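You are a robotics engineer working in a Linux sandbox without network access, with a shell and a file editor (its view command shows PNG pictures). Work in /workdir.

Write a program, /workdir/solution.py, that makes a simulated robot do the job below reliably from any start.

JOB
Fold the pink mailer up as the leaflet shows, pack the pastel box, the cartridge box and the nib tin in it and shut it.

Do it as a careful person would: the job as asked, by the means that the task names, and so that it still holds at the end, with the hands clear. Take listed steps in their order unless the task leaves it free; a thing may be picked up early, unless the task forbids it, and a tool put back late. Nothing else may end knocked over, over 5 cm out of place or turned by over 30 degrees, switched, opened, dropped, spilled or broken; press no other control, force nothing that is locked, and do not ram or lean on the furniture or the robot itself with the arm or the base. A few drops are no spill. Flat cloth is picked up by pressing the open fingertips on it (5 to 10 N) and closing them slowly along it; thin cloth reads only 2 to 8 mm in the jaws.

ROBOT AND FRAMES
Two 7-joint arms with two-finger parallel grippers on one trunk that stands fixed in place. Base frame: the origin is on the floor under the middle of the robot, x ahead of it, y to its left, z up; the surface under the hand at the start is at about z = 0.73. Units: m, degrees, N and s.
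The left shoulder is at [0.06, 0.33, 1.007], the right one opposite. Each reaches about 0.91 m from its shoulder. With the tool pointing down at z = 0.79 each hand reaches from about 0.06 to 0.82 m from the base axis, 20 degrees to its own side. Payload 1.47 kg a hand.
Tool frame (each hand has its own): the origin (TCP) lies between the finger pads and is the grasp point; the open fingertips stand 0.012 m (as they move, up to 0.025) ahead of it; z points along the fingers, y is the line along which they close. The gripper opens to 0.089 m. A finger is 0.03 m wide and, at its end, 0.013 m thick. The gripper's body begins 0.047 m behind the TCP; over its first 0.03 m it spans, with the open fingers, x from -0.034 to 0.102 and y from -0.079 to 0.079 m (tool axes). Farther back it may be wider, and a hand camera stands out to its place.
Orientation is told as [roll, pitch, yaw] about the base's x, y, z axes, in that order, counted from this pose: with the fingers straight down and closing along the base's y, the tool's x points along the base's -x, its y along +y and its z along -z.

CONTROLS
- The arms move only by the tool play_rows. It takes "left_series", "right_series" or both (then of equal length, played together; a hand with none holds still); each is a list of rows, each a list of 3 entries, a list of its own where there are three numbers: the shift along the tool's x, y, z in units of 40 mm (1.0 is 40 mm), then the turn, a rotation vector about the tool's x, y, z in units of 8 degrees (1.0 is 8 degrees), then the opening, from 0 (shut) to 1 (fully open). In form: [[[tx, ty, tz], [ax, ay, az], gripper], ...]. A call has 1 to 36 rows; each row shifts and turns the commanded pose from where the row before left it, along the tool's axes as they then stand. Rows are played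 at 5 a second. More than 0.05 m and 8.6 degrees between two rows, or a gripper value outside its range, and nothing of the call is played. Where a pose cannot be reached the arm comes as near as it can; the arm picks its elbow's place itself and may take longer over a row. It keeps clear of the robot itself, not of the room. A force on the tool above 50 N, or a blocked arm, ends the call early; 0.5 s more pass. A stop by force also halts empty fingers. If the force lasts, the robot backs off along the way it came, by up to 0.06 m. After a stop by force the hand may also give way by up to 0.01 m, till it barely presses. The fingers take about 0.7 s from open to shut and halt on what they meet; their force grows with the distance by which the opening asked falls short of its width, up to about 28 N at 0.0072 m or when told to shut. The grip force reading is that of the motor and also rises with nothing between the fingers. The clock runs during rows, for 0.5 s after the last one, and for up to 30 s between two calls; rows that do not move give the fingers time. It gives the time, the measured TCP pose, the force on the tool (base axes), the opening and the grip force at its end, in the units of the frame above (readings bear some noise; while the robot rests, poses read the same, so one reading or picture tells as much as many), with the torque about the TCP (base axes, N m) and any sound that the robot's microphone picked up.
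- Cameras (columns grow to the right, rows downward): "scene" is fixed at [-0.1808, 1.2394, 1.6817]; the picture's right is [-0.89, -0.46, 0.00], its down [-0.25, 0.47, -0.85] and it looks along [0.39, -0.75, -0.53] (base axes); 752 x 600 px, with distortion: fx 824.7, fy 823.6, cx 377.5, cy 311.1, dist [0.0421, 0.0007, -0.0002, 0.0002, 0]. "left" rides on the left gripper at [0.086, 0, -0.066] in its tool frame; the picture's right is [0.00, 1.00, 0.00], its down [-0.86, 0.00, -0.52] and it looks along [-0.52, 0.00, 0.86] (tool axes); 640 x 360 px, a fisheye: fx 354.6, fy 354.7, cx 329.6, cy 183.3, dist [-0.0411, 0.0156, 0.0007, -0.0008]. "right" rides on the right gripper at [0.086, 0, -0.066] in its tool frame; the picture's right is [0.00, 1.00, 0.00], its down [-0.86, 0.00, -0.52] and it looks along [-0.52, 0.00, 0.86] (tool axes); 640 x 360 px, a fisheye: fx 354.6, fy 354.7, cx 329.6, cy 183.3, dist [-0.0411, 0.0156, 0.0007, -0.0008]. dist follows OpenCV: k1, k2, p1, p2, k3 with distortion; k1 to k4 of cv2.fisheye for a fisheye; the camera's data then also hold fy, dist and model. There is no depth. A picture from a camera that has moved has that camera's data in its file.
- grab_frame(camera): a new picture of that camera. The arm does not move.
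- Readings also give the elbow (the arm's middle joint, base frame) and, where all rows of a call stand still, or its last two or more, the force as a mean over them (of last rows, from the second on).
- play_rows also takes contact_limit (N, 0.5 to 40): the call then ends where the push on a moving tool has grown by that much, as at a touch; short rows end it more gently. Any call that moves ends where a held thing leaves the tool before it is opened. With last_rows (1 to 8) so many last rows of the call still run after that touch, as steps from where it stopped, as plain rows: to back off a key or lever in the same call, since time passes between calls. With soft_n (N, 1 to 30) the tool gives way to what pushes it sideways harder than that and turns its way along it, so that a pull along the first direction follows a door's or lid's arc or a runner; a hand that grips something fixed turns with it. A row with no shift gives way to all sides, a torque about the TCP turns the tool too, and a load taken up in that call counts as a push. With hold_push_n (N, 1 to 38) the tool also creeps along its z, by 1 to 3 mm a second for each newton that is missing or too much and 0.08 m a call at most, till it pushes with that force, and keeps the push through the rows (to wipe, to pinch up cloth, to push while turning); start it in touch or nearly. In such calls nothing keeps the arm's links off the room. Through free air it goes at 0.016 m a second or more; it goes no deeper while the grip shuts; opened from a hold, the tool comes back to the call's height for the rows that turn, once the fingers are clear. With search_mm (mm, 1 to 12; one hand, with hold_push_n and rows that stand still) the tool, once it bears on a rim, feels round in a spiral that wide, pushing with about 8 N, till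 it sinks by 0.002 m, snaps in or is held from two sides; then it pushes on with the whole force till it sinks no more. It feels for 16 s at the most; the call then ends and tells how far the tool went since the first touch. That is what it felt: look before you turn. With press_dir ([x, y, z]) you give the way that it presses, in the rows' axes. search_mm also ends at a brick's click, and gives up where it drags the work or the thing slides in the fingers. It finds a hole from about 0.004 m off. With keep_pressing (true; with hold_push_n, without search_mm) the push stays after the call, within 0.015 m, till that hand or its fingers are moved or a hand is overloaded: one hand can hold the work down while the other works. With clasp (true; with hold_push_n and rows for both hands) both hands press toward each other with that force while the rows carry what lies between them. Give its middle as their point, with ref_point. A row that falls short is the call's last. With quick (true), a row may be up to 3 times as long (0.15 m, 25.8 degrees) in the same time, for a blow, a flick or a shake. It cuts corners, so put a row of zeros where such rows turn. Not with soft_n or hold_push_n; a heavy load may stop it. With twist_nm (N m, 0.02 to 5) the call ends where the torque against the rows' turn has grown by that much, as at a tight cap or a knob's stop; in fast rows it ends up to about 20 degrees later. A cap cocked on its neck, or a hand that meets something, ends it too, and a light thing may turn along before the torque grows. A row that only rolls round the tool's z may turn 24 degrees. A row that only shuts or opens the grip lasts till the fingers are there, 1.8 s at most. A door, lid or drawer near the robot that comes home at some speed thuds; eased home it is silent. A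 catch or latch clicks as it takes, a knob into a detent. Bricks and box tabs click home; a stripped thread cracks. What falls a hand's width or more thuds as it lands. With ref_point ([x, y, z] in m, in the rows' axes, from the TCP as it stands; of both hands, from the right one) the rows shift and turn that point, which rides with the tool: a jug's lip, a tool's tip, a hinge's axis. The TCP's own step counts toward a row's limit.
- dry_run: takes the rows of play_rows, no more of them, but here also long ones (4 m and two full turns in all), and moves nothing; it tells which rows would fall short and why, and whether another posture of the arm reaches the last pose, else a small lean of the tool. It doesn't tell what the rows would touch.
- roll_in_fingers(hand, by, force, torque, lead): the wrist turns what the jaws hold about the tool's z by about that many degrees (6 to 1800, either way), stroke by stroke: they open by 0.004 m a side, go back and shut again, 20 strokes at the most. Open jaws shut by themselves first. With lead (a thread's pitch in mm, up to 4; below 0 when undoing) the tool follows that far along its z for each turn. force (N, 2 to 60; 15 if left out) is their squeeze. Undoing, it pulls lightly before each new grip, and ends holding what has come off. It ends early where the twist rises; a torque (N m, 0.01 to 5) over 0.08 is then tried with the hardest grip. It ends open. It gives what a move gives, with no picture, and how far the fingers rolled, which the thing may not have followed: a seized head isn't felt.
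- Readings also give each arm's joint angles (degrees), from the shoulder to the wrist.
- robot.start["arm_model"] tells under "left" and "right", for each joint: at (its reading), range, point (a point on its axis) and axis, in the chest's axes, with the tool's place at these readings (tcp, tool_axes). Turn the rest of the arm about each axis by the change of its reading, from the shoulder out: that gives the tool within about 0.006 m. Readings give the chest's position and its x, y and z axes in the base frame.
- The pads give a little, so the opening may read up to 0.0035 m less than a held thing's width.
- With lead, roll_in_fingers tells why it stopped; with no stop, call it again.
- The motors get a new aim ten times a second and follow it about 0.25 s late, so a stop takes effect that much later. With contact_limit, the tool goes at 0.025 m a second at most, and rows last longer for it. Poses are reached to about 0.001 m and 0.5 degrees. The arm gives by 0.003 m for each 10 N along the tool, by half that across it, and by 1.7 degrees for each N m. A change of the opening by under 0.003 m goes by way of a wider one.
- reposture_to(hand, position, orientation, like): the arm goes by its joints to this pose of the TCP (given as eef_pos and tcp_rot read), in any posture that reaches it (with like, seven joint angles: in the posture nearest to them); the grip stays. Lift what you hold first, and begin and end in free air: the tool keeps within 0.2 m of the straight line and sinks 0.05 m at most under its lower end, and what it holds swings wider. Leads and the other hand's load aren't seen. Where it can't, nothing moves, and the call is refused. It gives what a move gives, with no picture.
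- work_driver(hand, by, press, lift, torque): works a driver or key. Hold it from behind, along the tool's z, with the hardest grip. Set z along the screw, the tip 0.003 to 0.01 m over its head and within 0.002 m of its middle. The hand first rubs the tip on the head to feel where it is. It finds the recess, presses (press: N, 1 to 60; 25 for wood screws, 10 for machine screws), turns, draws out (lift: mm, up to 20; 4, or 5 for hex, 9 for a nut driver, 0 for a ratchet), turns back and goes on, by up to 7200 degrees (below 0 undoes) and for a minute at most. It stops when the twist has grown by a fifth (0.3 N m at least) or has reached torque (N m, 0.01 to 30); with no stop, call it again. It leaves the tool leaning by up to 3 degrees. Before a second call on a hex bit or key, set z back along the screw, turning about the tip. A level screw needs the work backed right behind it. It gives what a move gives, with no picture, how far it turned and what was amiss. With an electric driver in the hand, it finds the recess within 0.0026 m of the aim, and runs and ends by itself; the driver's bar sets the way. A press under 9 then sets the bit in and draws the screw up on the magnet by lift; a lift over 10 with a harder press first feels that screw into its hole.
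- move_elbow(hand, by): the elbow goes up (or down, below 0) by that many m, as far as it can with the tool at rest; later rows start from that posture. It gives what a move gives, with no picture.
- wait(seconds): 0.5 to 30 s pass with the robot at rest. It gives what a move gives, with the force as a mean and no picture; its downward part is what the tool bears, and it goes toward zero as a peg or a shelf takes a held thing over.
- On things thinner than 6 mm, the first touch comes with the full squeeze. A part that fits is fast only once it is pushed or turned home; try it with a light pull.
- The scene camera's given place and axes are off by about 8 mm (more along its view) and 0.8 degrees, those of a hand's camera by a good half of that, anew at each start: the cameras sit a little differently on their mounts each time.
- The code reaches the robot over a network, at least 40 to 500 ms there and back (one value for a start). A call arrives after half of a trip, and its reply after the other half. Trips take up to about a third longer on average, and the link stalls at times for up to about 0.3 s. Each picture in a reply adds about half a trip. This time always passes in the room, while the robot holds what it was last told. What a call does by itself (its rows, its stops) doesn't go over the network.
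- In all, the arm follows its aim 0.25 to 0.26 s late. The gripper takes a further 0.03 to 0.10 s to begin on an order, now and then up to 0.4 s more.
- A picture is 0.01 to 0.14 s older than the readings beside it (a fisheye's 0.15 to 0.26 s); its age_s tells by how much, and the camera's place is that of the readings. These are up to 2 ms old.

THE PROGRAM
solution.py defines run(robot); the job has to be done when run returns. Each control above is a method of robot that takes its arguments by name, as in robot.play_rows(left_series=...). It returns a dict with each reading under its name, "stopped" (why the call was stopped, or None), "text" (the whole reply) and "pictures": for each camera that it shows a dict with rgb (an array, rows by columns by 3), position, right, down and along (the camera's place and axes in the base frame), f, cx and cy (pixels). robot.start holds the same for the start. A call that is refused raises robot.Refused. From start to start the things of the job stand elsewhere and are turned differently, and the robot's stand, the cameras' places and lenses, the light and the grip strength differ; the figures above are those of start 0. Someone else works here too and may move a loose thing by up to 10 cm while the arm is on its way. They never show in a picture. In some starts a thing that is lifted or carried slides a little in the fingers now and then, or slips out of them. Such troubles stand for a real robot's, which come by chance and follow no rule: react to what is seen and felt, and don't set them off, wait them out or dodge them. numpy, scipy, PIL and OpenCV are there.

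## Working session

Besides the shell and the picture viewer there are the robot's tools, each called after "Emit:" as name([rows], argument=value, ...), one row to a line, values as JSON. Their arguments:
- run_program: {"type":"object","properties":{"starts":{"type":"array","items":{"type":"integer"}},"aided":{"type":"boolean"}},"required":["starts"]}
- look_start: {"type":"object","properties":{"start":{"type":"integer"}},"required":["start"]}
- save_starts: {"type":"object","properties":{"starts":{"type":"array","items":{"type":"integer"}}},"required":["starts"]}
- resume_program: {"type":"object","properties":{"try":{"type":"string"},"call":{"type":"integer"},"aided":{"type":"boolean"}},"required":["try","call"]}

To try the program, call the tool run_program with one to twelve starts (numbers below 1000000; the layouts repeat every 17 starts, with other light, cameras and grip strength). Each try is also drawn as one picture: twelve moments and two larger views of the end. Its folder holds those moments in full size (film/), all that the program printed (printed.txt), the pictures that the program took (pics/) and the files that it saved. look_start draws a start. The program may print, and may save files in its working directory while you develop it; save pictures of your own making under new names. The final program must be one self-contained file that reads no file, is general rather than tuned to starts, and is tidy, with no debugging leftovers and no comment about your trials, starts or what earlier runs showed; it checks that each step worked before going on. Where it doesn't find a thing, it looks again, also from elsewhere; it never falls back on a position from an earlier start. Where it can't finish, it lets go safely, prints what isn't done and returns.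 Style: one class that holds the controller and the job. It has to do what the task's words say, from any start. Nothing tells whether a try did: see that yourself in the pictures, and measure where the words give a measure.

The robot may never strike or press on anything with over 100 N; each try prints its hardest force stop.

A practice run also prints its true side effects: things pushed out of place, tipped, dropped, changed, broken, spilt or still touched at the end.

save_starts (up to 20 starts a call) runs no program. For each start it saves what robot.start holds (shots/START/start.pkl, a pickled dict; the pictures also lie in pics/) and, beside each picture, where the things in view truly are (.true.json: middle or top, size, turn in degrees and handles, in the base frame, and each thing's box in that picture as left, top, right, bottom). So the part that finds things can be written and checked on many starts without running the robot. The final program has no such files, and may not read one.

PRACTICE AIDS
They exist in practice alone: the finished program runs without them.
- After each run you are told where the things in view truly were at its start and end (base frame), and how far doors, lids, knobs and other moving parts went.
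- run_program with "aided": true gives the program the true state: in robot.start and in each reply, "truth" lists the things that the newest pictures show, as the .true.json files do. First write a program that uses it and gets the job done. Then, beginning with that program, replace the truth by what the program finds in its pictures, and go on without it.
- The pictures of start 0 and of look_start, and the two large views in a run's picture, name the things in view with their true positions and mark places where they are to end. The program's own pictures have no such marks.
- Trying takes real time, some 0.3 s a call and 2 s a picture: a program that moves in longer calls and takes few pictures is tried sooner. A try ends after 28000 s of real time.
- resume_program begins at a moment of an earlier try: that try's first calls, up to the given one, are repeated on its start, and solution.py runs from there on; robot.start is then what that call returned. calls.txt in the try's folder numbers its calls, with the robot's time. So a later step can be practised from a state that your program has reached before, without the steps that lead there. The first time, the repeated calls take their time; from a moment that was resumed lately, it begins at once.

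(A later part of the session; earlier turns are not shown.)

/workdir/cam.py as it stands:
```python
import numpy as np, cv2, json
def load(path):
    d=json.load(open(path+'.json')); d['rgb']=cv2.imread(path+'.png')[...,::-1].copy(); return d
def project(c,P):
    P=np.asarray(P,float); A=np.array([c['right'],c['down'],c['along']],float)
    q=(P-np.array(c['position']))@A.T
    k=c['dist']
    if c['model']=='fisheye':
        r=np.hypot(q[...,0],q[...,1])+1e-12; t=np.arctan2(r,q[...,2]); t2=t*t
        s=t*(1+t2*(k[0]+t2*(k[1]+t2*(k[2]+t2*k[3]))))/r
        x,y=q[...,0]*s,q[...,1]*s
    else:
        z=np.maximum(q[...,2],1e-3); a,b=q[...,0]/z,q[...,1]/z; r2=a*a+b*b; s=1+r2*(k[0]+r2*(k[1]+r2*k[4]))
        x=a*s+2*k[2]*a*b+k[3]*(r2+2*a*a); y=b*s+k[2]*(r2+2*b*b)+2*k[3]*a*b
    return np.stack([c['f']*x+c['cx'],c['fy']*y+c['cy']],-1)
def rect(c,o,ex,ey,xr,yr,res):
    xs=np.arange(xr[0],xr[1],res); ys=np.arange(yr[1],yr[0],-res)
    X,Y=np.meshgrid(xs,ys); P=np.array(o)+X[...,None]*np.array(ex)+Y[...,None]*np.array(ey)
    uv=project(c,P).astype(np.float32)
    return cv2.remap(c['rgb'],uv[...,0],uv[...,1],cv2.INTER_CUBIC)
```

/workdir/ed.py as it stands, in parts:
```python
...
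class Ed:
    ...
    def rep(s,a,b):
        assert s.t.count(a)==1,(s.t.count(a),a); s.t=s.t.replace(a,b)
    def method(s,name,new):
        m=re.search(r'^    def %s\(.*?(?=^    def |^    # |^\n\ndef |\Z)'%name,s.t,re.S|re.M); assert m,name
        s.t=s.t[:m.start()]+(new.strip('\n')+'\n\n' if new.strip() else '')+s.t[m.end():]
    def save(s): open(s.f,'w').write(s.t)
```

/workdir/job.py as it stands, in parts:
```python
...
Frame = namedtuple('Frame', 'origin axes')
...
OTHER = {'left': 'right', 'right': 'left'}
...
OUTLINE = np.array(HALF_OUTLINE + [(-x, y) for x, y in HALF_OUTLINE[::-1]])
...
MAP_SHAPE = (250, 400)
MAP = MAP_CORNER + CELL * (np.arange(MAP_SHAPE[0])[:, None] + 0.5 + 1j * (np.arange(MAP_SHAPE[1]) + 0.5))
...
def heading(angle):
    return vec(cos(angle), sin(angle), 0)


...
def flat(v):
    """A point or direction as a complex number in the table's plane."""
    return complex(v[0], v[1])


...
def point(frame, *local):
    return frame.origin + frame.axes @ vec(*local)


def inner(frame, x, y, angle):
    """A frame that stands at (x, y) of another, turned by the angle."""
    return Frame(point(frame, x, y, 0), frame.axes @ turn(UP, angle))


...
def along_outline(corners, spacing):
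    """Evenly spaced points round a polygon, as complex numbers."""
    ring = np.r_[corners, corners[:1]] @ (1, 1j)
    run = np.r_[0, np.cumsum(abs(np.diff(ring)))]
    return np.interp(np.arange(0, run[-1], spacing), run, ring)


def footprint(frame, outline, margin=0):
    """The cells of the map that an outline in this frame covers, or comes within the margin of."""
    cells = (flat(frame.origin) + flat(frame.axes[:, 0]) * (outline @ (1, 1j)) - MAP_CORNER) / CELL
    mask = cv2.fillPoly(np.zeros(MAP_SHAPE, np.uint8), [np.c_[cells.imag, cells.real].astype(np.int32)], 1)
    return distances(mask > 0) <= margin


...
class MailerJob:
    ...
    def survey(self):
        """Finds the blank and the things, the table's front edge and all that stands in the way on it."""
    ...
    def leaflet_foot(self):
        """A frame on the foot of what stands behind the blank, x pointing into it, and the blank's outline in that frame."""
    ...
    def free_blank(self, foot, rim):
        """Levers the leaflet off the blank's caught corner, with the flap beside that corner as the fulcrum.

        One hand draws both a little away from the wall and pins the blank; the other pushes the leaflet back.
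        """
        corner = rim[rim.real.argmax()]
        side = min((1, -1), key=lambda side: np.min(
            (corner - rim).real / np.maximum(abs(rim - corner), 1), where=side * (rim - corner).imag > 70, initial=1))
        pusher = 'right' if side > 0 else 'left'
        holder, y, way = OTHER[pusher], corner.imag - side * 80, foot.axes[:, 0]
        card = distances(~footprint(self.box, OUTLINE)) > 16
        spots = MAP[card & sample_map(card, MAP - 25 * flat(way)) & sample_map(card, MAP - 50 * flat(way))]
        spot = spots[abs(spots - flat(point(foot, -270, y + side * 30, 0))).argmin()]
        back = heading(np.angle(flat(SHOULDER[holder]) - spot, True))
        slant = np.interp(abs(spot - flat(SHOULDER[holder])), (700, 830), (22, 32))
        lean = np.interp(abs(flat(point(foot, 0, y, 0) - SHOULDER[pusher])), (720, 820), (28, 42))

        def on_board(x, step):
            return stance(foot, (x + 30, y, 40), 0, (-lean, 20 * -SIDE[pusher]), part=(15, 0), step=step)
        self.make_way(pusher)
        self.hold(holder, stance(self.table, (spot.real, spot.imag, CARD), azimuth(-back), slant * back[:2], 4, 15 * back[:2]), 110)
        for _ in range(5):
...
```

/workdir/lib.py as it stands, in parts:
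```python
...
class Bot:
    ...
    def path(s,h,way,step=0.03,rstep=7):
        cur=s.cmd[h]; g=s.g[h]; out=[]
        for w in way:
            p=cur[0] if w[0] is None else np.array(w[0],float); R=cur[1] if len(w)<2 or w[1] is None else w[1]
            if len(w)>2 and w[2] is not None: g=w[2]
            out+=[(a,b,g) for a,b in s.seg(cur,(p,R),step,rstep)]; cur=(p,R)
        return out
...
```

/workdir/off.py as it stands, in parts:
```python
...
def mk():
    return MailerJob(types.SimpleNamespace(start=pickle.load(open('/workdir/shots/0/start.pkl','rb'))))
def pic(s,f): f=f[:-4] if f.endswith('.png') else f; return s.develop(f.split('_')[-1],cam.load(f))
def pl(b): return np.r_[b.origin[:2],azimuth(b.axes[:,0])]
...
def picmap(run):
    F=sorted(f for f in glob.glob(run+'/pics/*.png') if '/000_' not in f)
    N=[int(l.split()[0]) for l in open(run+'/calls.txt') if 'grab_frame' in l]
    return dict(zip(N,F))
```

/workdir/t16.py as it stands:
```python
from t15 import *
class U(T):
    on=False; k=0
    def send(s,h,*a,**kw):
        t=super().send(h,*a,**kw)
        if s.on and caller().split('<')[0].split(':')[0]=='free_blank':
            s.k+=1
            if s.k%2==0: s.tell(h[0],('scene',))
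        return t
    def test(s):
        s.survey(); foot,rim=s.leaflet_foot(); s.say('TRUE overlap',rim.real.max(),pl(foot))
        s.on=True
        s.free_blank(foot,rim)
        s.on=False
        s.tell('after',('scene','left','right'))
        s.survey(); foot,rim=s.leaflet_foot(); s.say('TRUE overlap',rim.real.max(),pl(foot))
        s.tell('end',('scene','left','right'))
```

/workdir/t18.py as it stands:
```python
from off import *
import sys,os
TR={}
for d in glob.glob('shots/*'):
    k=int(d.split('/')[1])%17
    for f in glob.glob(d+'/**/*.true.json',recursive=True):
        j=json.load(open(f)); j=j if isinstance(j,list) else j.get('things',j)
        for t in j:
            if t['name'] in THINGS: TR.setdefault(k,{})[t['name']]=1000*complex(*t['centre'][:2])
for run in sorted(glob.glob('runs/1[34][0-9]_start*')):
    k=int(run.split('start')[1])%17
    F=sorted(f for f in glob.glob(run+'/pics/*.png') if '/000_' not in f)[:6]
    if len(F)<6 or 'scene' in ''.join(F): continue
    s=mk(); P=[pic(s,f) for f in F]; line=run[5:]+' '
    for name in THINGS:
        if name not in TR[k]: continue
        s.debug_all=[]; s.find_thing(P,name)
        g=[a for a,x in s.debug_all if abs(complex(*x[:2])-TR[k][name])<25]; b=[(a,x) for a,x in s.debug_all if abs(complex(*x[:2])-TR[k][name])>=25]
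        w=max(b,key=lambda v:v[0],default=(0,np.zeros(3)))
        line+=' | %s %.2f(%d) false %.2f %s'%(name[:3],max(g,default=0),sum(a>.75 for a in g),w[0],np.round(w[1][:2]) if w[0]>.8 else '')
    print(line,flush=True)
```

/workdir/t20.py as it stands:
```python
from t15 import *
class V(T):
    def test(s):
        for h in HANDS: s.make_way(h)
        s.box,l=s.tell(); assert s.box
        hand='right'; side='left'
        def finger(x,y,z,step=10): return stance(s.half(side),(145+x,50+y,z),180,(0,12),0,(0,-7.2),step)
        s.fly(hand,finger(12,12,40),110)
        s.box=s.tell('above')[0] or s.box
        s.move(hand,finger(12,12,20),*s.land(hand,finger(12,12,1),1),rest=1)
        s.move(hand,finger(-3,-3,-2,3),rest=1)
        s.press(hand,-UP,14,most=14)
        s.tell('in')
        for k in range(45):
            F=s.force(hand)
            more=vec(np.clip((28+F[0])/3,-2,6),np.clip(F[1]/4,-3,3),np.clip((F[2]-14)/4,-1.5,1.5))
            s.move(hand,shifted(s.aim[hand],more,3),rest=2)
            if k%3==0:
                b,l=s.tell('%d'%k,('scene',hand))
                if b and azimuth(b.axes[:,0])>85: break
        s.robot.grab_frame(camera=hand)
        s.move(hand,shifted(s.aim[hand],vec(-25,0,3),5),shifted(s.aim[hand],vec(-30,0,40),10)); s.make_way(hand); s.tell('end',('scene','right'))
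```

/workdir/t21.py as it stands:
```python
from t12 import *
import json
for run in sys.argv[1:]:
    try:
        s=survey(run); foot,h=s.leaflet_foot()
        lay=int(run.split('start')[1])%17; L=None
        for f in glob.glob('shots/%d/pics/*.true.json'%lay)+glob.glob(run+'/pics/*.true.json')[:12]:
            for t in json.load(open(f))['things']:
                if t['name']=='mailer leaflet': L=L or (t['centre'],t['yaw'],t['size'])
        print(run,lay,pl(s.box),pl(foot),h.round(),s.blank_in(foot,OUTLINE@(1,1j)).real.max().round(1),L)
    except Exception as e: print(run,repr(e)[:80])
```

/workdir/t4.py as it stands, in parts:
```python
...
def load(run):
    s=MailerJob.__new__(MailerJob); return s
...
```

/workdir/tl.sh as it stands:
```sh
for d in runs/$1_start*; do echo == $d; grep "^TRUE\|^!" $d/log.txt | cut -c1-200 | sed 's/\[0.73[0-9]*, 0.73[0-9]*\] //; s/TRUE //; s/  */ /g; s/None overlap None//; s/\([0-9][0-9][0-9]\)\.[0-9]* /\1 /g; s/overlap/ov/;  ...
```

```bash
cd /workdir; bash tl.sh 152 | cut -c1-190 | awk 'NR%2==1 || /==|after|end|ov [0-9.]* \[/' | head -120; ls runs/152_start16 runs/152_start16/pics | head -80
```

```text
== runs/152_start16
ov 22.30909958688335 [714 -97.8 0. ]
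r t=64 [ 560 -223 46.2]   L [ 399 430 1011 ] [-0.2 -0.2 0.1] R [452 -40.4 738.4] [12.3 -2.5 28.3]
l t=82 [ 528 -220 46.4]  ([0.777, -0.177], -88.0) ov 23.4 L [669 -19.3 762.6] [ 0. -0.1 -0.3] R [416 -36.9 738.3] [10.8 -0.4 32.7]
l t=92 [ 528 -221 46.4]  ([0.775, -0.177], -90.0) ov 23.0 L [685 -18.7 764 ] [-2.4 0.3 2. ] R [415 -37.1 738.4] [ 9.4 -0.5 33. ]
l t=103 [ 527 -223 46.1]  ([0.774, -0.182], -94.0) ov 18.6 L [696 -19.8 763.5] [-8.7 1.6 4.8] R [414 -36.6 738.3] [ 8. -0. 33.5]
l t=114 [ 528 -226 45.8]  ([0.775, -0.186], -97.0) ov 15.6 L [707 -20.5 762.9] [-8.2 1.1 5.3] R [413 -36.5 738.1] [ 7. -0.4 34.2]
l t=124 [ 529 -229 45.4]  ([0.778, -0.19], -100.0) ov 11.3 L [717 -20.4 760.9] [-9.7 0.3 4.8] R [413 -36.4 738.3] [ 6.9 0.5 33.9]
l t=134 [ 531 -234 44.4]  ([0.784, -0.194], -103.0) ov 7.9 L [728 -19.6 756.1] [-9.2 -0.9 3.3] R [414 -36. 738.2] [ 9.1 1.2 32.5]
l t=145 [ 529 -244 41.8]  ([0.788, -0.202], -106.0) ov 6.1 L [739 -19.5 749.9] [-9.6 -0.7 2.5] R [416 -36. 738.2] [10.6 1.8 31.4]
l t=156 [ 516 -257 37.5]  ([0.781, -0.22], -110.0) ov 7.8 L [754 -16.8 750.3] [-6.4 -0.3 1.8] R [415 -35.8 738.4] [ 7.8 1.2 33. ]
l t=168 [ 498 -270 32.2]  ([0.772, -0.245], -115.0) ov 8.2 L [769 -17.1 750.3] [-3.1 0.3 1. ] R [413 -35.2 738 ] [ 5.9 1.8 33.8]
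l t=179 [ 490 -277 30. ]  ([0.763, -0.257], -115.0) ov 12.3 L [785 -17.7 749.6] [-0.1 0.1 0.2] R [412 -35. 737.7] [ 4.7 1.8 33.9]
! 92 right let_go:1013<free_blank:876 stopped in row 3 (right hand): the held thing left the tool; the commanded pose is now the measured one
after t=199 [ 488 -281 29. ]   L [ 396 431 1005.1] [ 0. 0.3 -0.5] R [383 -59.7 826.9] [0.1 0. 0.5]
ov 38.448009102718565 [ 652 -226 -9. ]
end t=233 [ 488 -284 25.7]  ([0.766, -0.259], -114.0) ov 19.3 L [ 570 110 1031.3] [-0.1 0.1 -0. ] R [ 569 -240 1031.8] [0.3 0. 0.3]
== runs/152_start3
ov 27.648344030214457 [ 750 -196 -4. ]
l t=62 [607 -68.5 129.9]   L [ 477 -237 738.2] [11.4 -0.9 25. ] R [ 399 -430 1010.3] [-0.2 -0. 0.1]
r t=75 [578 -67.5 129.4]  ([0.817, -0.216], -93.0) ov 21.6 L [ 444 -235 738.1] [ 9.7 0.4 28.6] R [ 698 -271 762.8] [-0. -0.1 -0.1]
r t=84 [578 -67. 129.5]  ([0.817, -0.217], -92.0) ov 21.5 L [ 444 -235 738.3] [ 9.1 1.1 28.4] R [ 715 -272 763.2] [0.1 0.1 0. ]
r t=92 [578 -66.7 129.6]  ([0.818, -0.216], -91.0) ov 21.0 L [ 443 -236 738.2] [ 8.9 0.5 28.3] R [ 727 -273 763.9] [-11.2 -1.1 5.2]
r t=99 [579 -66. 129.3]  ([0.824, -0.215], -89.0) ov 16.8 L [ 444 -236 738.2] [ 9.7 0.5 28.1] R [ 735 -275 763.6] [-12.4 -1.8 7.2]
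r t=106 [580 -64.9 129.8]  ([0.829, -0.213], -87.0) ov 14.0 L [ 443 -236 738.2] [ 9.6 0.8 28.6] R [ 742 -276 763.7] [-11. -1.5 7.7]
r t=114 [581 -63. 129.9]  ([0.834, -0.209], -85.0) ov 11.0 L [ 443 -236 738.2] [ 8.6 0.5 28.4] R [ 750 -275 763.3] [-11.4 -0.8 7.2]
r t=121 [583 -60. 130.4]  ([0.84, -0.204], -83.0) ov 9.2 L [ 442 -236 738.6] [ 8.5 -0.4 28.2] R [ 758 -274 762.4] [-9.9 0.1 6.8]
r t=129 [588 -54.5 131.3]  ([0.849, -0.203], -81.0) ov 8.9 L [ 442 -237 738.4] [ 8.1 -0.7 28.3] R [ 768 -276 760.9] [-8. 0.3 5.3]
r t=137 [591 -47.8 132.6]  ([0.86, -0.2], -79.0) ov 6.9 L [ 442 -237 738.4] [ 8.8 -1.5 27.7] R [ 781 -277 759.6] [-7.2 0.4 4.6]
r t=145 [590 -40.9 134 ]  ([0.866, -0.195], -77.0) ov 6.6 L [ 442 -237 738.3] [ 8.1 -0.8 28.2] R [ 792 -278 760.1] [-7.5 0.2 5.1]
r t=153 [591 -39.8 134.4]  ([0.876, -0.193], -76.0) ov -0.1 L [ 442 -237 738.2] [ 7.4 -0.1 28.6] R [ 801 -278 756.6] [-2.9 -0.2 2.2]
r t=161 [590 -39.9 134.3]  ([0.883, -0.191], -75.0) ov -4.6 L [ 442 -237 738 ] [ 7.8 -0.3 29.1] R [ 773 -277 797.6] [ 0.3 -0.2 -0.3]
after t=169 [590 -40. 134.4]   L [ 416 -205 828.2] [0.5 0.8 0.3] R [ 401 -430 1010.6] [-0.1 1.2 0.1]
ov 4.054690617226297 [ 760 -154 9. ]
end t=193 [590 -39.8 134.4]   L [ 569 108 1028.1] [ 0.3 0.1 -0.1] R [ 570 -240 1030 ] [0.1 0.1 0.1]
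== runs/152_start5
ov 31.56937608411488 [ 865 -244 4. ]
l t=57 [ 636 -176 -119.1]   L [ 593 -324 740.7] [ 8.9 0.2 19. ] R [ 399 -429 1010.2] [-0.1 0.2 0.2]
r t=72 [ 609 -178 -120 ]   L [ 559 -326 740.7] [ 6.4 3.9 21.9] R [ 826 -326 760.7] [ 0.1 -0.1 0.2]
r t=80 [ 609 -178 -120.2]   L [ 558 -327 740.7] [ 6.4 2.8 21.4] R [ 837 -325 760.7] [-10.1 -0.7 3.9]
r t=88 [ 611 -179 -120.8]   L [ 558 -327 740.7] [ 6.7 2.1 21.4] R [ 842 -327 760.9] [-10.6 -2.3 6.5]
r t=96 [ 611 -178 -121 ]   L [ 556 -329 740.8] [ 5.4 0.2 21.2] R [ 848 -327 760.6] [-10.2 -3.2 7.1]
r t=104 [ 612 -178 -121 ]   L [ 556 -328 740.8] [ 4.9 1.7 21.4] R [ 854 -327 760.2] [-9.2 -3. 6. ]
r t=112 [ 612 -178 -121.1]   L [ 556 -328 740.8] [ 5.4 0.9 21.6] R [ 860 -326 760.1] [-10.8 -2.6 5.6]
r t=120 [ 613 -177 -121.3]   L [ 556 -329 740.8] [ 5.5 1. 21.3] R [ 866 -326 759.3] [-8.4 -2.1 6.3]
r t=128 [ 614 -177 -121 ]   L [ 556 -329 740.8] [ 5.7 0.2 21.3] R [ 873 -326 757.9] [-8.5 -1.9 5.2]
r t=136 [ 616 -174 -121.2]   L [ 555 -329 740.8] [ 4.5 1. 21.4] R [ 881 -324 757.2] [-7.7 -2.6 4.8]
r t=144 [ 617 -172 -121.2]   L [ 555 -329 740.8] [ 4.1 0.8 21.6] R [ 890 -320 754 ] [ 0. -0.1 -0. ]
r t=152 [ 617 -172 -121.2]   L [ 555 -329 740.8] [ 3.6 0.9 21.4] R [ 862 -322 793.4] [0.4 0.1 0.1]
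after t=161 [ 616 -172 -121.3]   L [ 517 -284 815.4] [ 0.3 -0.6 0.1] R [ 398 -429 1010.2] [ 0.9 0.5 -0.3]
ov 7.776801880055274 [ 851 -242 9. ]
end t=186 [ 616 -172 -121.3]   L [ 570 110 1025.4] [ 0.1 -0. -0.1] R [ 568 -238 1028.9] [ 0.3 -0. 0. ]
runs/152_start16:
calls.txt
film
film.png
log.txt
looks.pkl
pics
printed.txt
solution.py

runs/152_start16/pics:
000_left.json
000_left.png
000_right.json
000_right.png
000_scene.json
000_scene.png
005_left.json
005_left.png
006_right.json
006_right.png
011_left.json
011_left.png
012_right.json
012_right.png
016_left.json
016_left.png
017_right.json
017_right.png
033_scene.json
033_scene.png
038_scene.json
038_scene.png
043_scene.json
043_scene.png
046_scene.json
046_scene.png
049_scene.json
049_scene.png
052_scene.json
052_scene.png
055_scene.json
055_scene.png
058_scene.json
058_scene.png
061_scene.json
061_scene.png
064_scene.json
064_scene.png
067_scene.json
067_scene.png
070_scene.json
070_scene.png
073_scene.json
073_scene.png
076_scene.json
076_scene.png
079_scene.json
079_scene.png
082_scene.json
082_scene.png
085_scene.json
085_scene.png
088_scene.json
088_scene.png
091_scene.json
091_scene.png
094_scene.json
094_scene.png
097_scene.json
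097_scene.png
105_scene.json
105_scene.png
106_left.json
106_left.png
107_right.json
107_right.png
111_left.json
111_left.png
112_right.json
```

View /workdir/runs/152_start16/pics/061_scene.png

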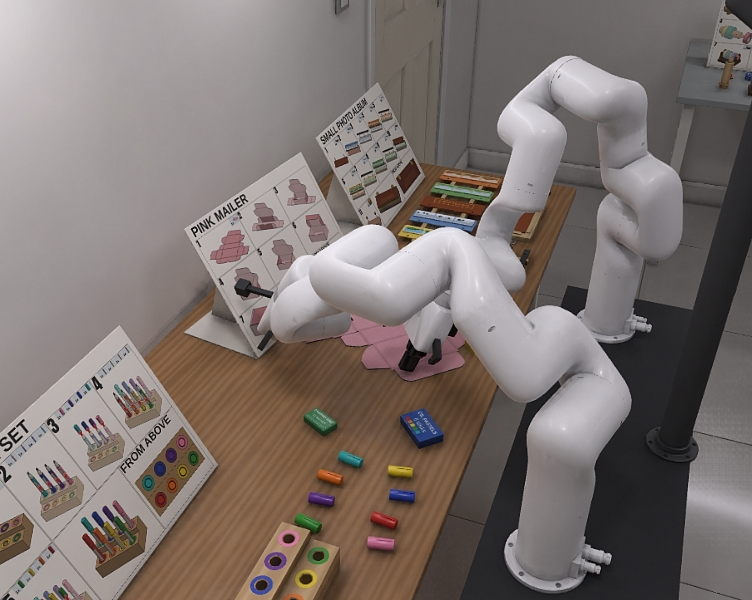

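View /workdir/runs/152_start16/pics/017_right.png

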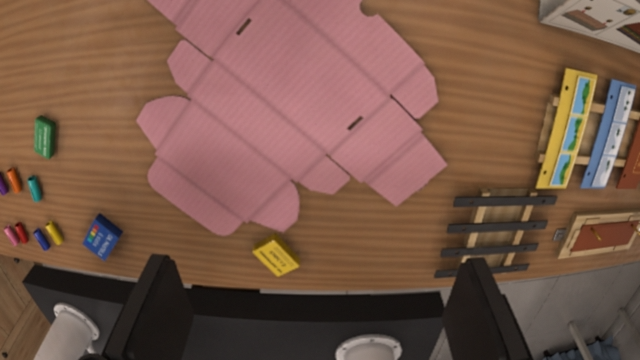

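```bash
cd /workdir; python3 - <<'E'
import json
for s in (16,3,5):
    T=json.load(open(f'shots/{s}/pics/000_scene.true.json'))
    T=T if isinstance(T,list) else T.get('things',T)
    for t in T:
        if 'leaflet' in t['name'] or t['name']=='pink mailer': print(s,t)
E
grep -n "def leaflet_foot" -A16 job_v13.py; grep "free_blank" runs/152_start16/log.txt | cut -c1-170 | tail -42
```

```text
16 {'name': 'pink mailer', 'centre': [0.555, -0.184, 0.733], 'size': [0.176, 0.098, 0.003], 'yaw': 45.0, 'tilt': 1, 'foot_top_z': [0.73, 0.736], 'box': [321, 296, 412, 340]}
3 {'name': 'pink mailer', 'centre': [0.592, -0.103, 0.732], 'size': [0.176, 0.098, 0.003], 'yaw': 139.0, 'tilt': 1, 'foot_top_z': [0.73, 0.735], 'box': [313, 304, 436, 366]}
5 {'name': 'pink mailer', 'centre': [0.637, -0.206, 0.733], 'size': [0.176, 0.098, 0.003], 'yaw': -112.0, 'tilt': 1, 'foot_top_z': [0.73, 0.735], 'box': [329, 377, 437, 519]}
832:    def leaflet_foot(self):
833-        """A frame on the middle of the foot of what stands behind the blank, x pointing into it, and half its width."""
834-        rim = flat(self.box.origin) + flat(self.box.axes[:, 0]) * along_outline(OUTLINE, 4)
835-        corner = rim[rim.real.argmax()]
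836-        behind = self.blocked & (MAP.real > corner.real - 70) | (MAP.real > corner.real + 100)
837-        border = MAP[behind.argmax(0), range(MAP_SHAPE[1])] - corner
838-        near = border[abs(border.imag) < 140]
839-        clear, yaw = max((np.percentile((near / flat(heading(yaw))).real, 20), yaw) for yaw in range(-9, 10))
840-        border = border / flat(heading(yaw)) - clear
841-        ends = border.imag[(border.real > 40) & (abs(border.imag) > 100)]
842-        right, left = ends[ends < 0].max(initial=-420), ends[ends >= 0].min(initial=420)
843-        middle = corner + complex(clear, (left + right) / 2) * flat(heading(yaw))
844-        return inner(self.table, middle.real, middle.imag, yaw), (left - right) / 2
845-
846-    def blank_in(self, frame, spots):
847-        """Spots of the flat blank, as complex numbers in another frame."""
848-        return (flat(self.box.origin - frame.origin) + flat(self.box.axes[:, 0]) * spots) / flat(frame.axes[:, 0])
  31 l t=79 fly:402<free_blank:866 tip=[196.1  80.2  57.4] err=[-0.1 -0.1 -0. ] F=[ 0.3 -0.6  1. ] gap=0.1 q=[25, 36, 3, 112, -25, -6, 52] el=1211 oF=[ 8.6 -9.7 30.4]
  32 l t=82 free_blank:868 tip=[215.3  59.6  32.6] err=[-0.1 -0.2  0.2] F=[-0.1 -0.  -0.3] gap=0.1 q=[22, 43, 4, 105, -25, -5, 50] el=1186 oF=[ 7.1 -8.2 32.7]
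  34 l t=84 free_blank:871 tip=[218.6  56.4  32.3] err=[ 0.6 -0.4 -0.1] F=[ 0.1 -0.1 -0.2] gap=0.1 q=[22, 44, 5, 104, -25, -4, 50] el=1183 oF=[ 7.1 -8.1 32.6]
  35 l t=87 free_blank:871 tip=[221.   54.   32.9] err=[0.2 0.1 0.5] F=[-0.2  0.1 -0.1] gap=0.1 q=[21, 44, 5, 104, -25, -4, 49] el=1181 oF=[ 6.7 -7.7 32.8]
  37 l t=90 free_blank:871 tip=[224.4  51.   32.9] err=[0.9 0.1 0.6] F=[0.1 0.1 0.3] gap=0.1 q=[20, 44, 6, 102, -25, -3, 49] el=1179 oF=[ 6.6 -7.3 33. ]
  38 l t=92 free_blank:871 tip=[226.5  48.3  34. ] err=[0.3 0.3 1.6] F=[-1.5  2.   2. ] gap=0.1 q=[20, 45, 6, 102, -25, -3, 48] el=1177 oF=[ 6.1 -7.2 33. ]
  40 l t=95 free_blank:871 tip=[228.4  46.4  33.2] err=[-0.6  1.3  0.8] F=[-2.   2.6  2.6] gap=0.1 q=[20, 45, 7, 101, -25, -3, 48] el=1174 oF=[ 5.9 -7.1 33.3]
  41 l t=98 free_blank:871 tip=[229.2  44.2  32.9] err=[-2.4  2.   0.5] F=[-4.3  6.2  2.9] gap=0.1 q=[19, 46, 8, 100, -25, -2, 48] el=1176 oF=[ 5.8 -6.3 33.6]
  43 l t=100 free_blank:871 tip=[231.4  41.6  33.3] err=[-2.2  1.7  1.8] F=[-5.1  7.6  4.4] gap=0.1 q=[19, 46, 8, 99, -25, -2, 47] el=1172 oF=[ 5.4 -6.3 33.5]
  44 l t=103 free_blank:871 tip=[233.1  39.6  33.5] err=[-2.4  1.6  2.8] F=[-4.8  7.4  4.8] gap=0.1 q=[18, 46, 8, 99, -25, -1, 47] el=1173 oF=[ 5.4 -5.9 33.5]
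  46 l t=106 free_blank:871 tip=[235.1  37.4  33.3] err=[-2.2  1.4  3. ] F=[-4.1  7.2  6. ] gap=0.1 q=[18, 47, 8, 98, -25, -1, 47] el=1167 oF=[ 4.8 -5.5 33.6]
  47 l t=108 free_blank:871 tip=[236.8  34.7  33.5] err=[-2.4  0.8  3.1] F=[-5.3  9.   6. ] gap=0.1 q=[18, 47, 9, 97, -25, -1, 46] el=1167 oF=[ 4.9 -5.6 34. ]
  49 l t=111 free_blank:871 tip=[238.7  32.5  32.9] err=[-2.1  0.3  2.9] F=[-4.3  6.6  6.4] gap=0.1 q=[18, 48, 9, 97, -25, -1, 46] el=1164 oF=[ 4.8 -5.1 34. ]
  50 l t=114 free_blank:871 tip=[240.2  30.9  32.9] err=[-2.5  0.8  2.5] F=[-4.8  6.8  5.3] gap=0.1 q=[17, 48, 10, 96, -25, 0, 46] el=1162 oF=[ 4.5 -5.4 34.2]
  52 l t=116 free_blank:871 tip=[243.2  29.7  32. ] err=[-1.5  1.7  1.8] F=[-4.8  6.4  4.4] gap=0.1 q=[17, 49, 10, 95, -25, 0, 46] el=1162 oF=[ 4.8 -4.9 34.2]
  53 l t=119 free_blank:871 tip=[244.9  28.1  31.7] err=[-1.8  2.2  2. ] F=[-4.9  7.2  5.6] gap=0.1 q=[17, 49, 10, 95, -25, 0, 45] el=1162 oF=[ 4.6 -4.8 34.2]
  55 l t=122 free_blank:871 tip=[246.1  25.7  31.1] err=[-2.3  1.7  1.7] F=[-5.3  7.4  4.4] gap=0.1 q=[16, 50, 10, 94, -25, 1, 45] el=1157 oF=[ 4.6 -4.7 34.2]
  56 l t=124 free_blank:871 tip=[247.3  23.5  30.9] err=[-2.9  1.4  2.2] F=[-6.4  7.4  4.7] gap=0.1 q=[16, 50, 11, 93, -25, 1, 45] el=1155 oF=[ 5.  -4.8 33.9]
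  58 l t=127 free_blank:871 tip=[249.4  21.4  29.9] err=[-2.4  1.1  2. ] F=[-6.4  7.5  4.9] gap=0.1 q=[16, 51, 11, 92, -25, 2, 44] el=1152 oF=[ 5.5 -4.7 33.5]
  59 l t=129 free_blank:871 tip=[251.6  20.4  28.7] err=[-1.8  1.7  1.6] F=[-6.1  6.   3.9] gap=0.1 q=[16, 51, 11, 92, -25, 2, 44] el=1149 oF=[ 6.  -5.2 33.1]
  61 l t=132 free_blank:871 tip=[253.9  19.   27.1] err=[-1.3  2.2  0.9] F=[-5.7  5.7  3.6] gap=0.1 q=[16, 52, 11, 91, -24, 2, 44] el=1150 oF=[ 6.6 -5.4 32.9]
  62 l t=134 free_blank:871 tip=[255.1  16.2  26.1] err=[-2.   1.6  0.7] F=[-6.9  6.1  3.3] gap=0.1 q=[15, 52, 12, 90, -24, 3, 43] el=1146 oF=[ 7.1 -5.8 32.5]
  64 l t=137 free_blank:871 tip=[257.1  14.3  25.3] err=[-1.7  1.5  1.1] F=[-6.7  5.7  2.7] gap=0.1 q=[15, 53, 12, 89, -24, 3, 43] el=1144 oF=[ 7.4 -5.5 32. ]
  65 l t=140 free_blank:871 tip=[258.3  11.8  24. ] err=[-2.4  1.   1.2] F=[-6.9  5.6  2.7] gap=0.1 q=[15, 53, 12, 88, -24, 3, 43] el=1140 oF=[ 7.9 -6.3 31.9]
  67 l t=143 free_blank:871 tip=[259.7  10.7  20.8] err=[-2.8  1.8 -0.6] F=[-6.7  5.8  2.4] gap=0.1 q=[15, 54, 12, 88, -24, 4, 43] el=1136 oF=[ 8.  -5.9 31.9]
  68 l t=145 free_blank:871 tip=[262.8   8.1  19.9] err=[-1.5  1.1 -0. ] F=[-7.   6.5  2.5] gap=0.1 q=[15, 55, 12, 86, -24, 4, 42] el=1134 oF=[ 8.5 -6.5 31.4]
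  70 l t=148 free_blank:871 tip=[268.    6.1  19.6] err=[2.  0.9 1.1] F=[-4.5  4.1  2.1] gap=0.1 q=[14, 55, 13, 86, -24, 4, 42] el=1131 oF=[ 7.6 -5.7 31.9]
  71 l t=151 free_blank:871 tip=[268.1   4.5  17.4] err=[-0.3  1.8 -1. ] F=[-5.8  5.7  1.7] gap=0.1 q=[14, 56, 13, 85, -24, 5, 41] el=1131 oF=[ 7.6 -6.  32.1]
  73 l t=154 free_blank:871 tip=[273.5   0.7  20.6] err=[3.1 0.3 2.1] F=[-4.3  4.   1. ] gap=0.1 q=[14, 56, 13, 83, -24, 5, 41] el=1124 oF=[ 6.5 -5.3 32.9]
  74 l t=156 free_blank:871 tip=[274.9  -1.   20.3] err=[2.1 1.2 1.8] F=[-4.6  4.5  1.8] gap=0.1 q=[14, 57, 14, 83, -24, 6, 40] el=1123 oF=[ 6.2 -4.9 33. ]
  76 l t=159 free_blank:871 tip=[276.9  -3.7  19.5] err=[1.7 1.  1. ] F=[-3.2  3.2  1.2] gap=0.1 q=[14, 58, 14, 82, -24, 6, 40] el=1121 oF=[ 5.7 -4.2 33.2]
  77 l t=162 free_blank:871 tip=[281.1  -7.5  21.2] err=[3.2 0.2 2.7] F=[-3.8  4.   1.4] gap=0.1 q=[13, 58, 14, 80, -24, 7, 40] el=1118 oF=[ 6.1 -4.3 33.2]
  79 l t=165 free_blank:871 tip=[281.   -9.4  18.5] err=[0.6 1.  0.1] F=[-2.5  3.   1.3] gap=0.1 q=[13, 59, 15, 79, -24, 8, 39] el=1115 oF=[ 5.5 -3.5 33.4]
  80 l t=168 free_blank:871 tip=[285.3 -12.6  20.3] err=[2.1 0.7 1.9] F=[-1.9  2.5  1. ] gap=0.1 q=[13, 60, 15, 78, -23, 8, 38] el=1113 oF=[ 5.4 -3.1 33.8]
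  82 l t=172 free_blank:871 tip=[287.1 -14.8  18.5] err=[1.2 1.4 0.1] F=[-0.7  1.3  0.7] gap=0.1 q=[13, 60, 15, 76, -23, 9, 38] el=1107 oF=[ 5.1 -3.1 33.7]
  83 l t=174 free_blank:871 tip=[289.8 -18.5  18.4] err=[ 1.2  0.6 -0. ] F=[0.1 0.2 0.5] gap=0.1 q=[13, 61, 16, 75, -23, 10, 38] el=1103 oF=[ 5.1 -2.6 33.9]
  85 l t=177 free_blank:871 tip=[292.3 -22.2  18.7] err=[ 1.  -0.1  0.1] F=[0.1 0.8 0.5] gap=0.1 q=[13, 62, 16, 73, -23, 11, 37] el=1101 oF=[ 4.9 -2.1 33.5]
  86 l t=179 free_blank:871 tip=[295.3 -24.2  19.6] err=[1.2 0.8 0.9] F=[-0.   0.1  0.2] gap=0.1 q=[13, 63, 16, 72, -23, 11, 36] el=1097 oF=[ 4.5 -2.2 33.9]
  88 l t=182 free_blank:874 tip=[268.2   4.5  57.2] err=[ 1.4  0.2 -1.5] F=[0.2 0.5 0.4] gap=0.1 q=[13, 51, 14, 87, -23, 8, 40] el=1150 oF=[ 5.1 -3.2 33.2]
!  92 right let_go:1013<free_blank:876 stopped in row 3 (right hand): the held thing left the tool; the commanded pose is now the measured one
  92 r t=195 let_go:1013<free_blank:876 tip=[ 28.7 234.9   8.7] err=[0. 0. 0.] F=[-1.5  0.8  7.5] gap=4.1 q=[51, 16, -11, 152, -6, -12, 11] el=1274 oF=[ 0.2  0.1 -0.2]
  93 r t=199 let_go:1013<free_blank:876 tip=[ -9.1 241.9  96.9] err=[ 1.2 -0.8 -1.9] F=[ 0.1 -0.1  0.5] gap=3.0 q=[73, -10, -39, 158, -38, 8, 34] el=1303 oF=[ 0.2  0.2 -0
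```

View /workdir/runs/152_start16/pics/076_scene.png

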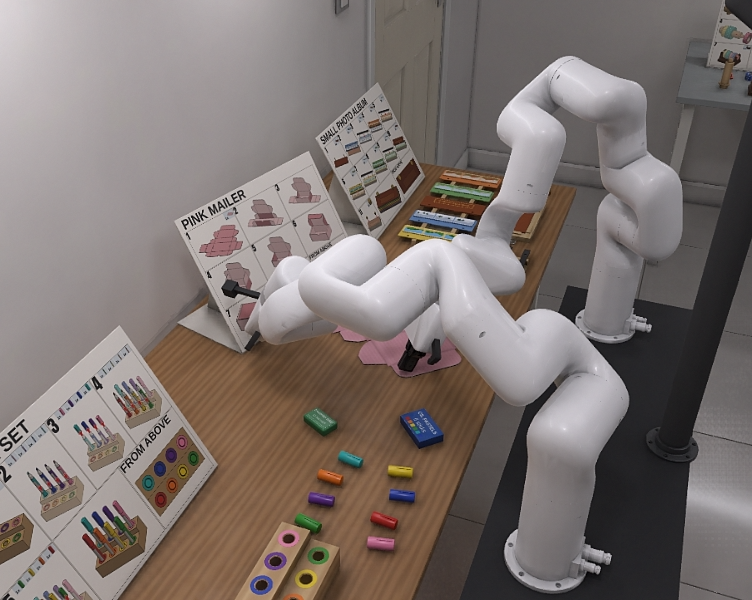

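```bash
cd /workdir; cat off.py | head -50; wc -l t17.py t18.py t19.py t20.py t21.py; head -40 t17.py; cat ed.py
```

```text
import glob,json,pickle,time,types
from job import *
import cam
np.set_printoptions(precision=1,suppress=True,linewidth=200)
def mk():
    return MailerJob(types.SimpleNamespace(start=pickle.load(open('/workdir/shots/0/start.pkl','rb'))))
def pic(s,f): f=f[:-4] if f.endswith('.png') else f; return s.develop(f.split('_')[-1],cam.load(f))
def pl(b): return np.r_[b.origin[:2],azimuth(b.axes[:,0])]
def draw(s,p,f,box=None,folds=None):
    im=cv2.imread(f).copy(); fr=panel_frames(box or s.box,s.folds if folds is None else folds); K=2
    im=cv2.resize(im,None,fx=K,fy=K,interpolation=cv2.INTER_CUBIC)
    px=mark_pixels(p,s.mount[p.hand],fr)[0]
    for q in px: cv2.circle(im,tuple(np.int32((q+.5)*K*4-2)),3,(255,255,0),-1,16,2)
    m,n,o=match_edges(p,s.mount[p.hand],fr,8)
    for q,k,nn in zip(o,m,n): cv2.circle(im,tuple(np.int32((q+.5)*K*4-2)),6,(0,255,0) if abs((q-px[k])@nn)<2 else (0,0,255),-1,16,2)
    return im
def picmap(run):
    F=sorted(f for f in glob.glob(run+'/pics/*.png') if '/000_' not in f)
    N=[int(l.split()[0]) for l in open(run+'/calls.txt') if 'grab_frame' in l]
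    return dict(zip(N,F))
  23 t17.py
  21 t18.py
  36 t19.py
  22 t20.py
  11 t21.py
 113 total
from off import *
import sys,os
def cands(s,p,name,rise=0):
    size=vec(*THINGS[name]); core=coloured(p,name,False); out=[]
    labels=cv2.connectedComponents(coloured(p,name,True))[1]; spread=s.from_above(p,labels,size[2])
    for label in np.flatnonzero(abs(np.bincount(spread.ravel())*CELL**2/size[0]/size[1]-1.35)<0.7):
        out.append((MAP[spread==label].mean(),core[labels==label].mean()))
    return out
good=[];bad=[]
for run in sorted(glob.glob('runs/1[34][0-9]_start*')):
    if not os.path.exists(run+'/looks.pkl') or os.path.getsize(run+'/looks.pkl')==0: continue
    L=pickle.load(open(run+'/looks.pkl','rb')); pm=picmap(run); s=mk()
    for l in L:
        if l['n'] not in pm or not any(k in l['by'] for k in ('pick','park','circle','packed')): continue
        s.wood=dict(l['wood']); s.mount=l['mount']; p=pic(s,pm[l['n']])
        if p.hand!=l['hand']: continue
        for name in THINGS:
            t=l['truth'].get(name)
            pos=complex(*t['centre'][:2])*1000 if t else None
            if pos is None: continue
            for c,share in cands(s,p,name):
                (good if abs(c-pos)<25 else bad).append((round(share,2),name,run[5:],l['n'],l['by'][:10]))
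print(len(good),sorted(good)[:25]); print(len(bad),sorted(bad)[-25:])
import re
class Ed:
    def __init__(s,f='/workdir/job.py'): s.f=f; s.t=open(f).read()
    def rep(s,a,b):
        assert s.t.count(a)==1,(s.t.count(a),a); s.t=s.t.replace(a,b)
    def method(s,name,new):
        m=re.search(r'^    def %s\(.*?(?=^    def |^    # |^\n\ndef |\Z)'%name,s.t,re.S|re.M); assert m,name
        s.t=s.t[:m.start()]+(new.strip('\n')+'\n\n' if new.strip() else '')+s.t[m.end():]
    def save(s): open(s.f,'w').write(s.t)
```

```bash
cd /workdir; cat > t22.py <<'E'
from off import *
import sys
def surv(run,which):
    L=pickle.load(open(run+'/looks.pkl','rb')); pm=picmap(run); s=mk()
    idx=[i for i,l in enumerate(L) if 'circle' in l['by']][6*which:6*which+6]
    s.wood=dict(L[idx[-1]]['wood']); P=[pic(s,pm[L[i]['n']]) for i in idx]
    s.circle=lambda *a:[P[0:2],P[2:4],P[4:6]]
    s.seek=lambda *a: s.table
    s.survey(); return s
if __name__=='__main__':
    ims=[]
    for st in (16,3,5):
        for w in (0,1):
            s=surv(f'runs/152_start{st}',w)
            pickle.dump((s.blocked,tuple(s.box),s.edge),open(f'v/sv_{st}_{w}.pkl','wb'))
            foot,rim=s.leaflet_foot(); print(st,w,pl(foot),rim.real.max(),{k:pl(v) for k,v in s.things.items()})
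            im=np.dstack([s.blocked*200,footprint(s.box,OUTLINE)*200,0*s.blocked]).astype(np.uint8)
            ims.append(im[::-1,::-1][20:,80:330])
    cv2.imwrite('v/sv.png',cv2.resize(np.vstack([np.hstack(ims[0::2]),np.hstack(ims[1::2])]),None,fx=2,fy=2,interpolation=0))
E
python3 t22.py
```

```text
16 0 [714.  -97.8   0. ] 22.30909958688335 {'pastel box': array([330.5, 117.4, 135.6]), 'cartridge box': array([ 316.9, -177.8,   34.3]), 'nib tin': array([510.2, 168.3, 152.9])}
16 1 [ 652.5 -226.8   -9. ] 38.447203402936715 {'pastel box': array([328.1, 115.9, 136.1]), 'cartridge box': array([ 284.1, -166.2,   51.6]), 'nib tin': array([511.1, 168.7, 151. ])}
3 0 [ 750.  -196.4   -4. ] 27.648344030214457 {'pastel box': array([462.3, 123.5, 107.3]), 'cartridge box': array([689. ,  12.2, 102.2]), 'nib tin': array([612.6, 152.8,  45.8])}
3 1 [ 760.2 -154.5    9. ] 4.055125715407262 {'pastel box': array([432.3, 149.9, 123.8]), 'cartridge box': array([707.9,  29.6, 121.4]), 'nib tin': array([613. , 152.5,  45.9])}
5 0 [ 865.7 -244.     4. ] 31.56937608411488 {'pastel box': array([519.9,  42.7, 146.3]), 'cartridge box': array([691.7, 157.7,  72.2]), 'nib tin': array([611.4,  37.2,  89.8])}
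5 1 [ 851.2 -242.4    9. ] 7.771436465633741 {'pastel box': array([522.2,  44.8, 146.1]), 'cartridge box': array([691.6, 157. ,  72.1]), 'nib tin': array([609.7,  37.5,  89.6])}
```

View /workdir/v/sv.png

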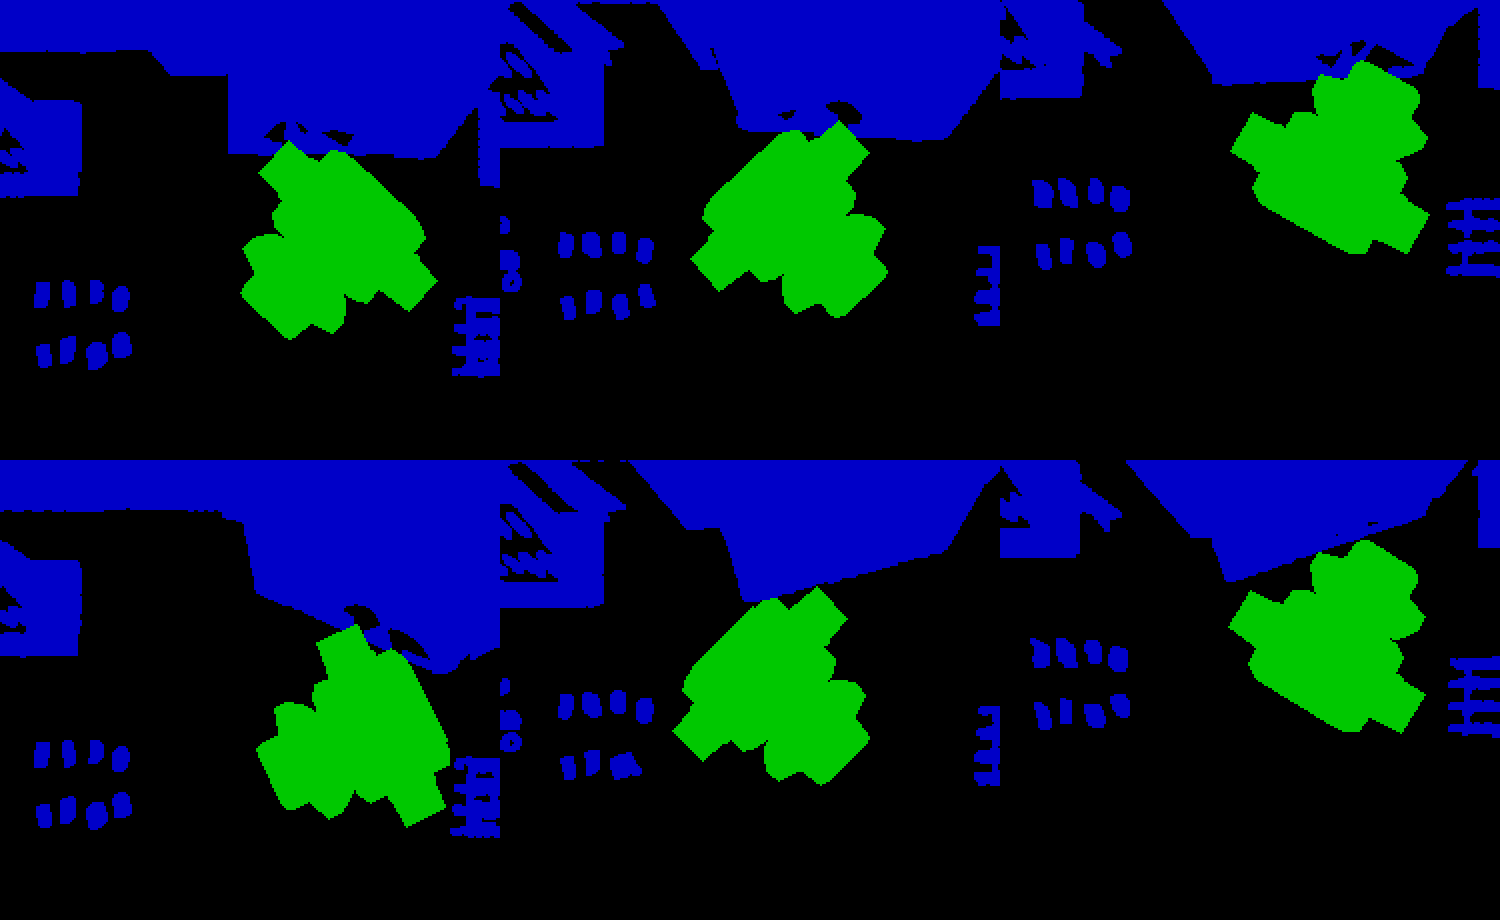

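```bash
cd /workdir; cp job.py job_v15.py; PYTHONPATH=/workdir python3 - <<'E'
from ed import *
e=Ed()
e.method('leaflet_foot','''
    def leaflet_foot(self):
        """A frame on the foot of what stands behind the blank, x pointing into it, and the blank's outline in that frame."""
        rim = flat(self.box.origin) + flat(self.box.axes[:, 0]) * along_outline(OUTLINE, 4)
        corner = rim[rim.real.argmax()]
        behind = self.blocked & (MAP.real > corner.real - 110)
        border = MAP[behind.argmax(0), range(MAP_SHAPE[1])][abs(MAP.imag[0] - corner.imag) < 240] - corner

        def support(clear, yaw):
            return max(25, np.maximum(0, 1 - abs((border / flat(heading(yaw))).real - clear) / 8).sum())
        clear, yaw = max(product(range(60, -60, -1), range(-30, 31)), key=lambda line: support(*line))
        foot = corner + clear * flat(heading(yaw))
        return inner(self.table, foot.real, foot.imag, yaw), (rim - foot) / flat(heading(yaw))
''')
e.rep("""        holder, y, way = OTHER[pusher], corner.imag - side * 80, foot.axes[:, 0]
""","""        holder, way = OTHER[pusher], foot.axes[:, 0]
""")
e.rep("""        spot = spots[abs(spots - flat(point(foot, -270, y + side * 30, 0))).argmin()]
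""","""        spot = spots[abs(spots - flat(point(foot, -270, corner.imag - side * 50, 0))).argmin()]
        y = corner.imag - side * np.clip(side * (corner - (spot - flat(foot.origin)) / flat(way)).imag - 15, 38, 80)
""")
e.save()
E
cat > t23.py <<'E'
from t22 import *
import os
for st in (16,3,5):
  for w in (0,1):
    s=mk(); s.blocked,b,s.edge=pickle.load(open(f'v/sv_{st}_{w}.pkl','rb')); s.box=Frame(*b)
    t=time.time(); foot,rim=s.leaflet_foot(); print(st,w,pl(foot),round(rim.real.max(),1),round(time.time()-t,2))
seen=set()
for run in sorted(glob.glob('runs/1[2-4][0-9]_start*'))[::-1]:
    st=int(run.split('start')[1])
    if st%17 in seen or st%17 in (3,5,16) or not os.path.exists(run+'/looks.pkl'): continue
    try: s=surv(run,0)
    except Exception as e: continue
    seen.add(st%17); pickle.dump((s.blocked,tuple(s.box),s.edge),open(f'v/sv_{st%17}_0.pkl','wb'))
    foot,rim=s.leaflet_foot(); print(run,st%17,pl(foot),round(rim.real.max(),1))
E
python3 t23.py
```

```text
16 0 [714.3 -97.8   0. ] 22.0 0.29
16 1 [ 671.3 -224.3  -24. ] 21.0 0.28
3 0 [ 751.6 -197.    -3. ] 26.0 0.28
3 1 [ 770.  -152.4   15. ] -4.3 0.2
5 0 [ 866.3 -243.4    3. ] 31.0 0.19
5 1 [ 864.6 -239.2   19. ] -4.6 0.16
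runs/143_start219 15 [ 738.8 -167.3   -9. ] -60.0
runs/143_start217 13 [ 770.4 -276.     0. ] -2.0
runs/143_start216 12 [ 740.5 -256.6    1. ] -35.0
runs/143_start214 10 [ 817.4 -253.8    2. ] -4.0
runs/143_start213 9 [ 756.3 -210.5    4. ] -3.0
runs/143_start211 7 [ 689.3 -186.4  -30. ] -54.8
runs/143_start206 2 [ 817.3 -189.3    1. ] -49.0
runs/142_start218 14 [ 771.7 -224.8   -9. ] -60.0
runs/142_start215 11 [ 818.1 -206.1   11. ] -60.0
runs/142_start212 8 [ 623.1 -198.8  -30. ] -58.2
runs/142_start210 6 [ 810.6 -130.1    0. ] 1.0
runs/142_start208 4 [ 810.2 -127.6    6. ] -19.0
runs/138_start86 1 [ 841.8 -347.8   -3. ] 2.0
runs/137_start85 0 [ 649.7 -132.4   -3. ] -60.0
```

```bash
cd /workdir; cat solution.py
```

```text
import sys; sys.path.insert(0,'/workdir')
from t16 import *
def run(robot): U(robot).test()
```

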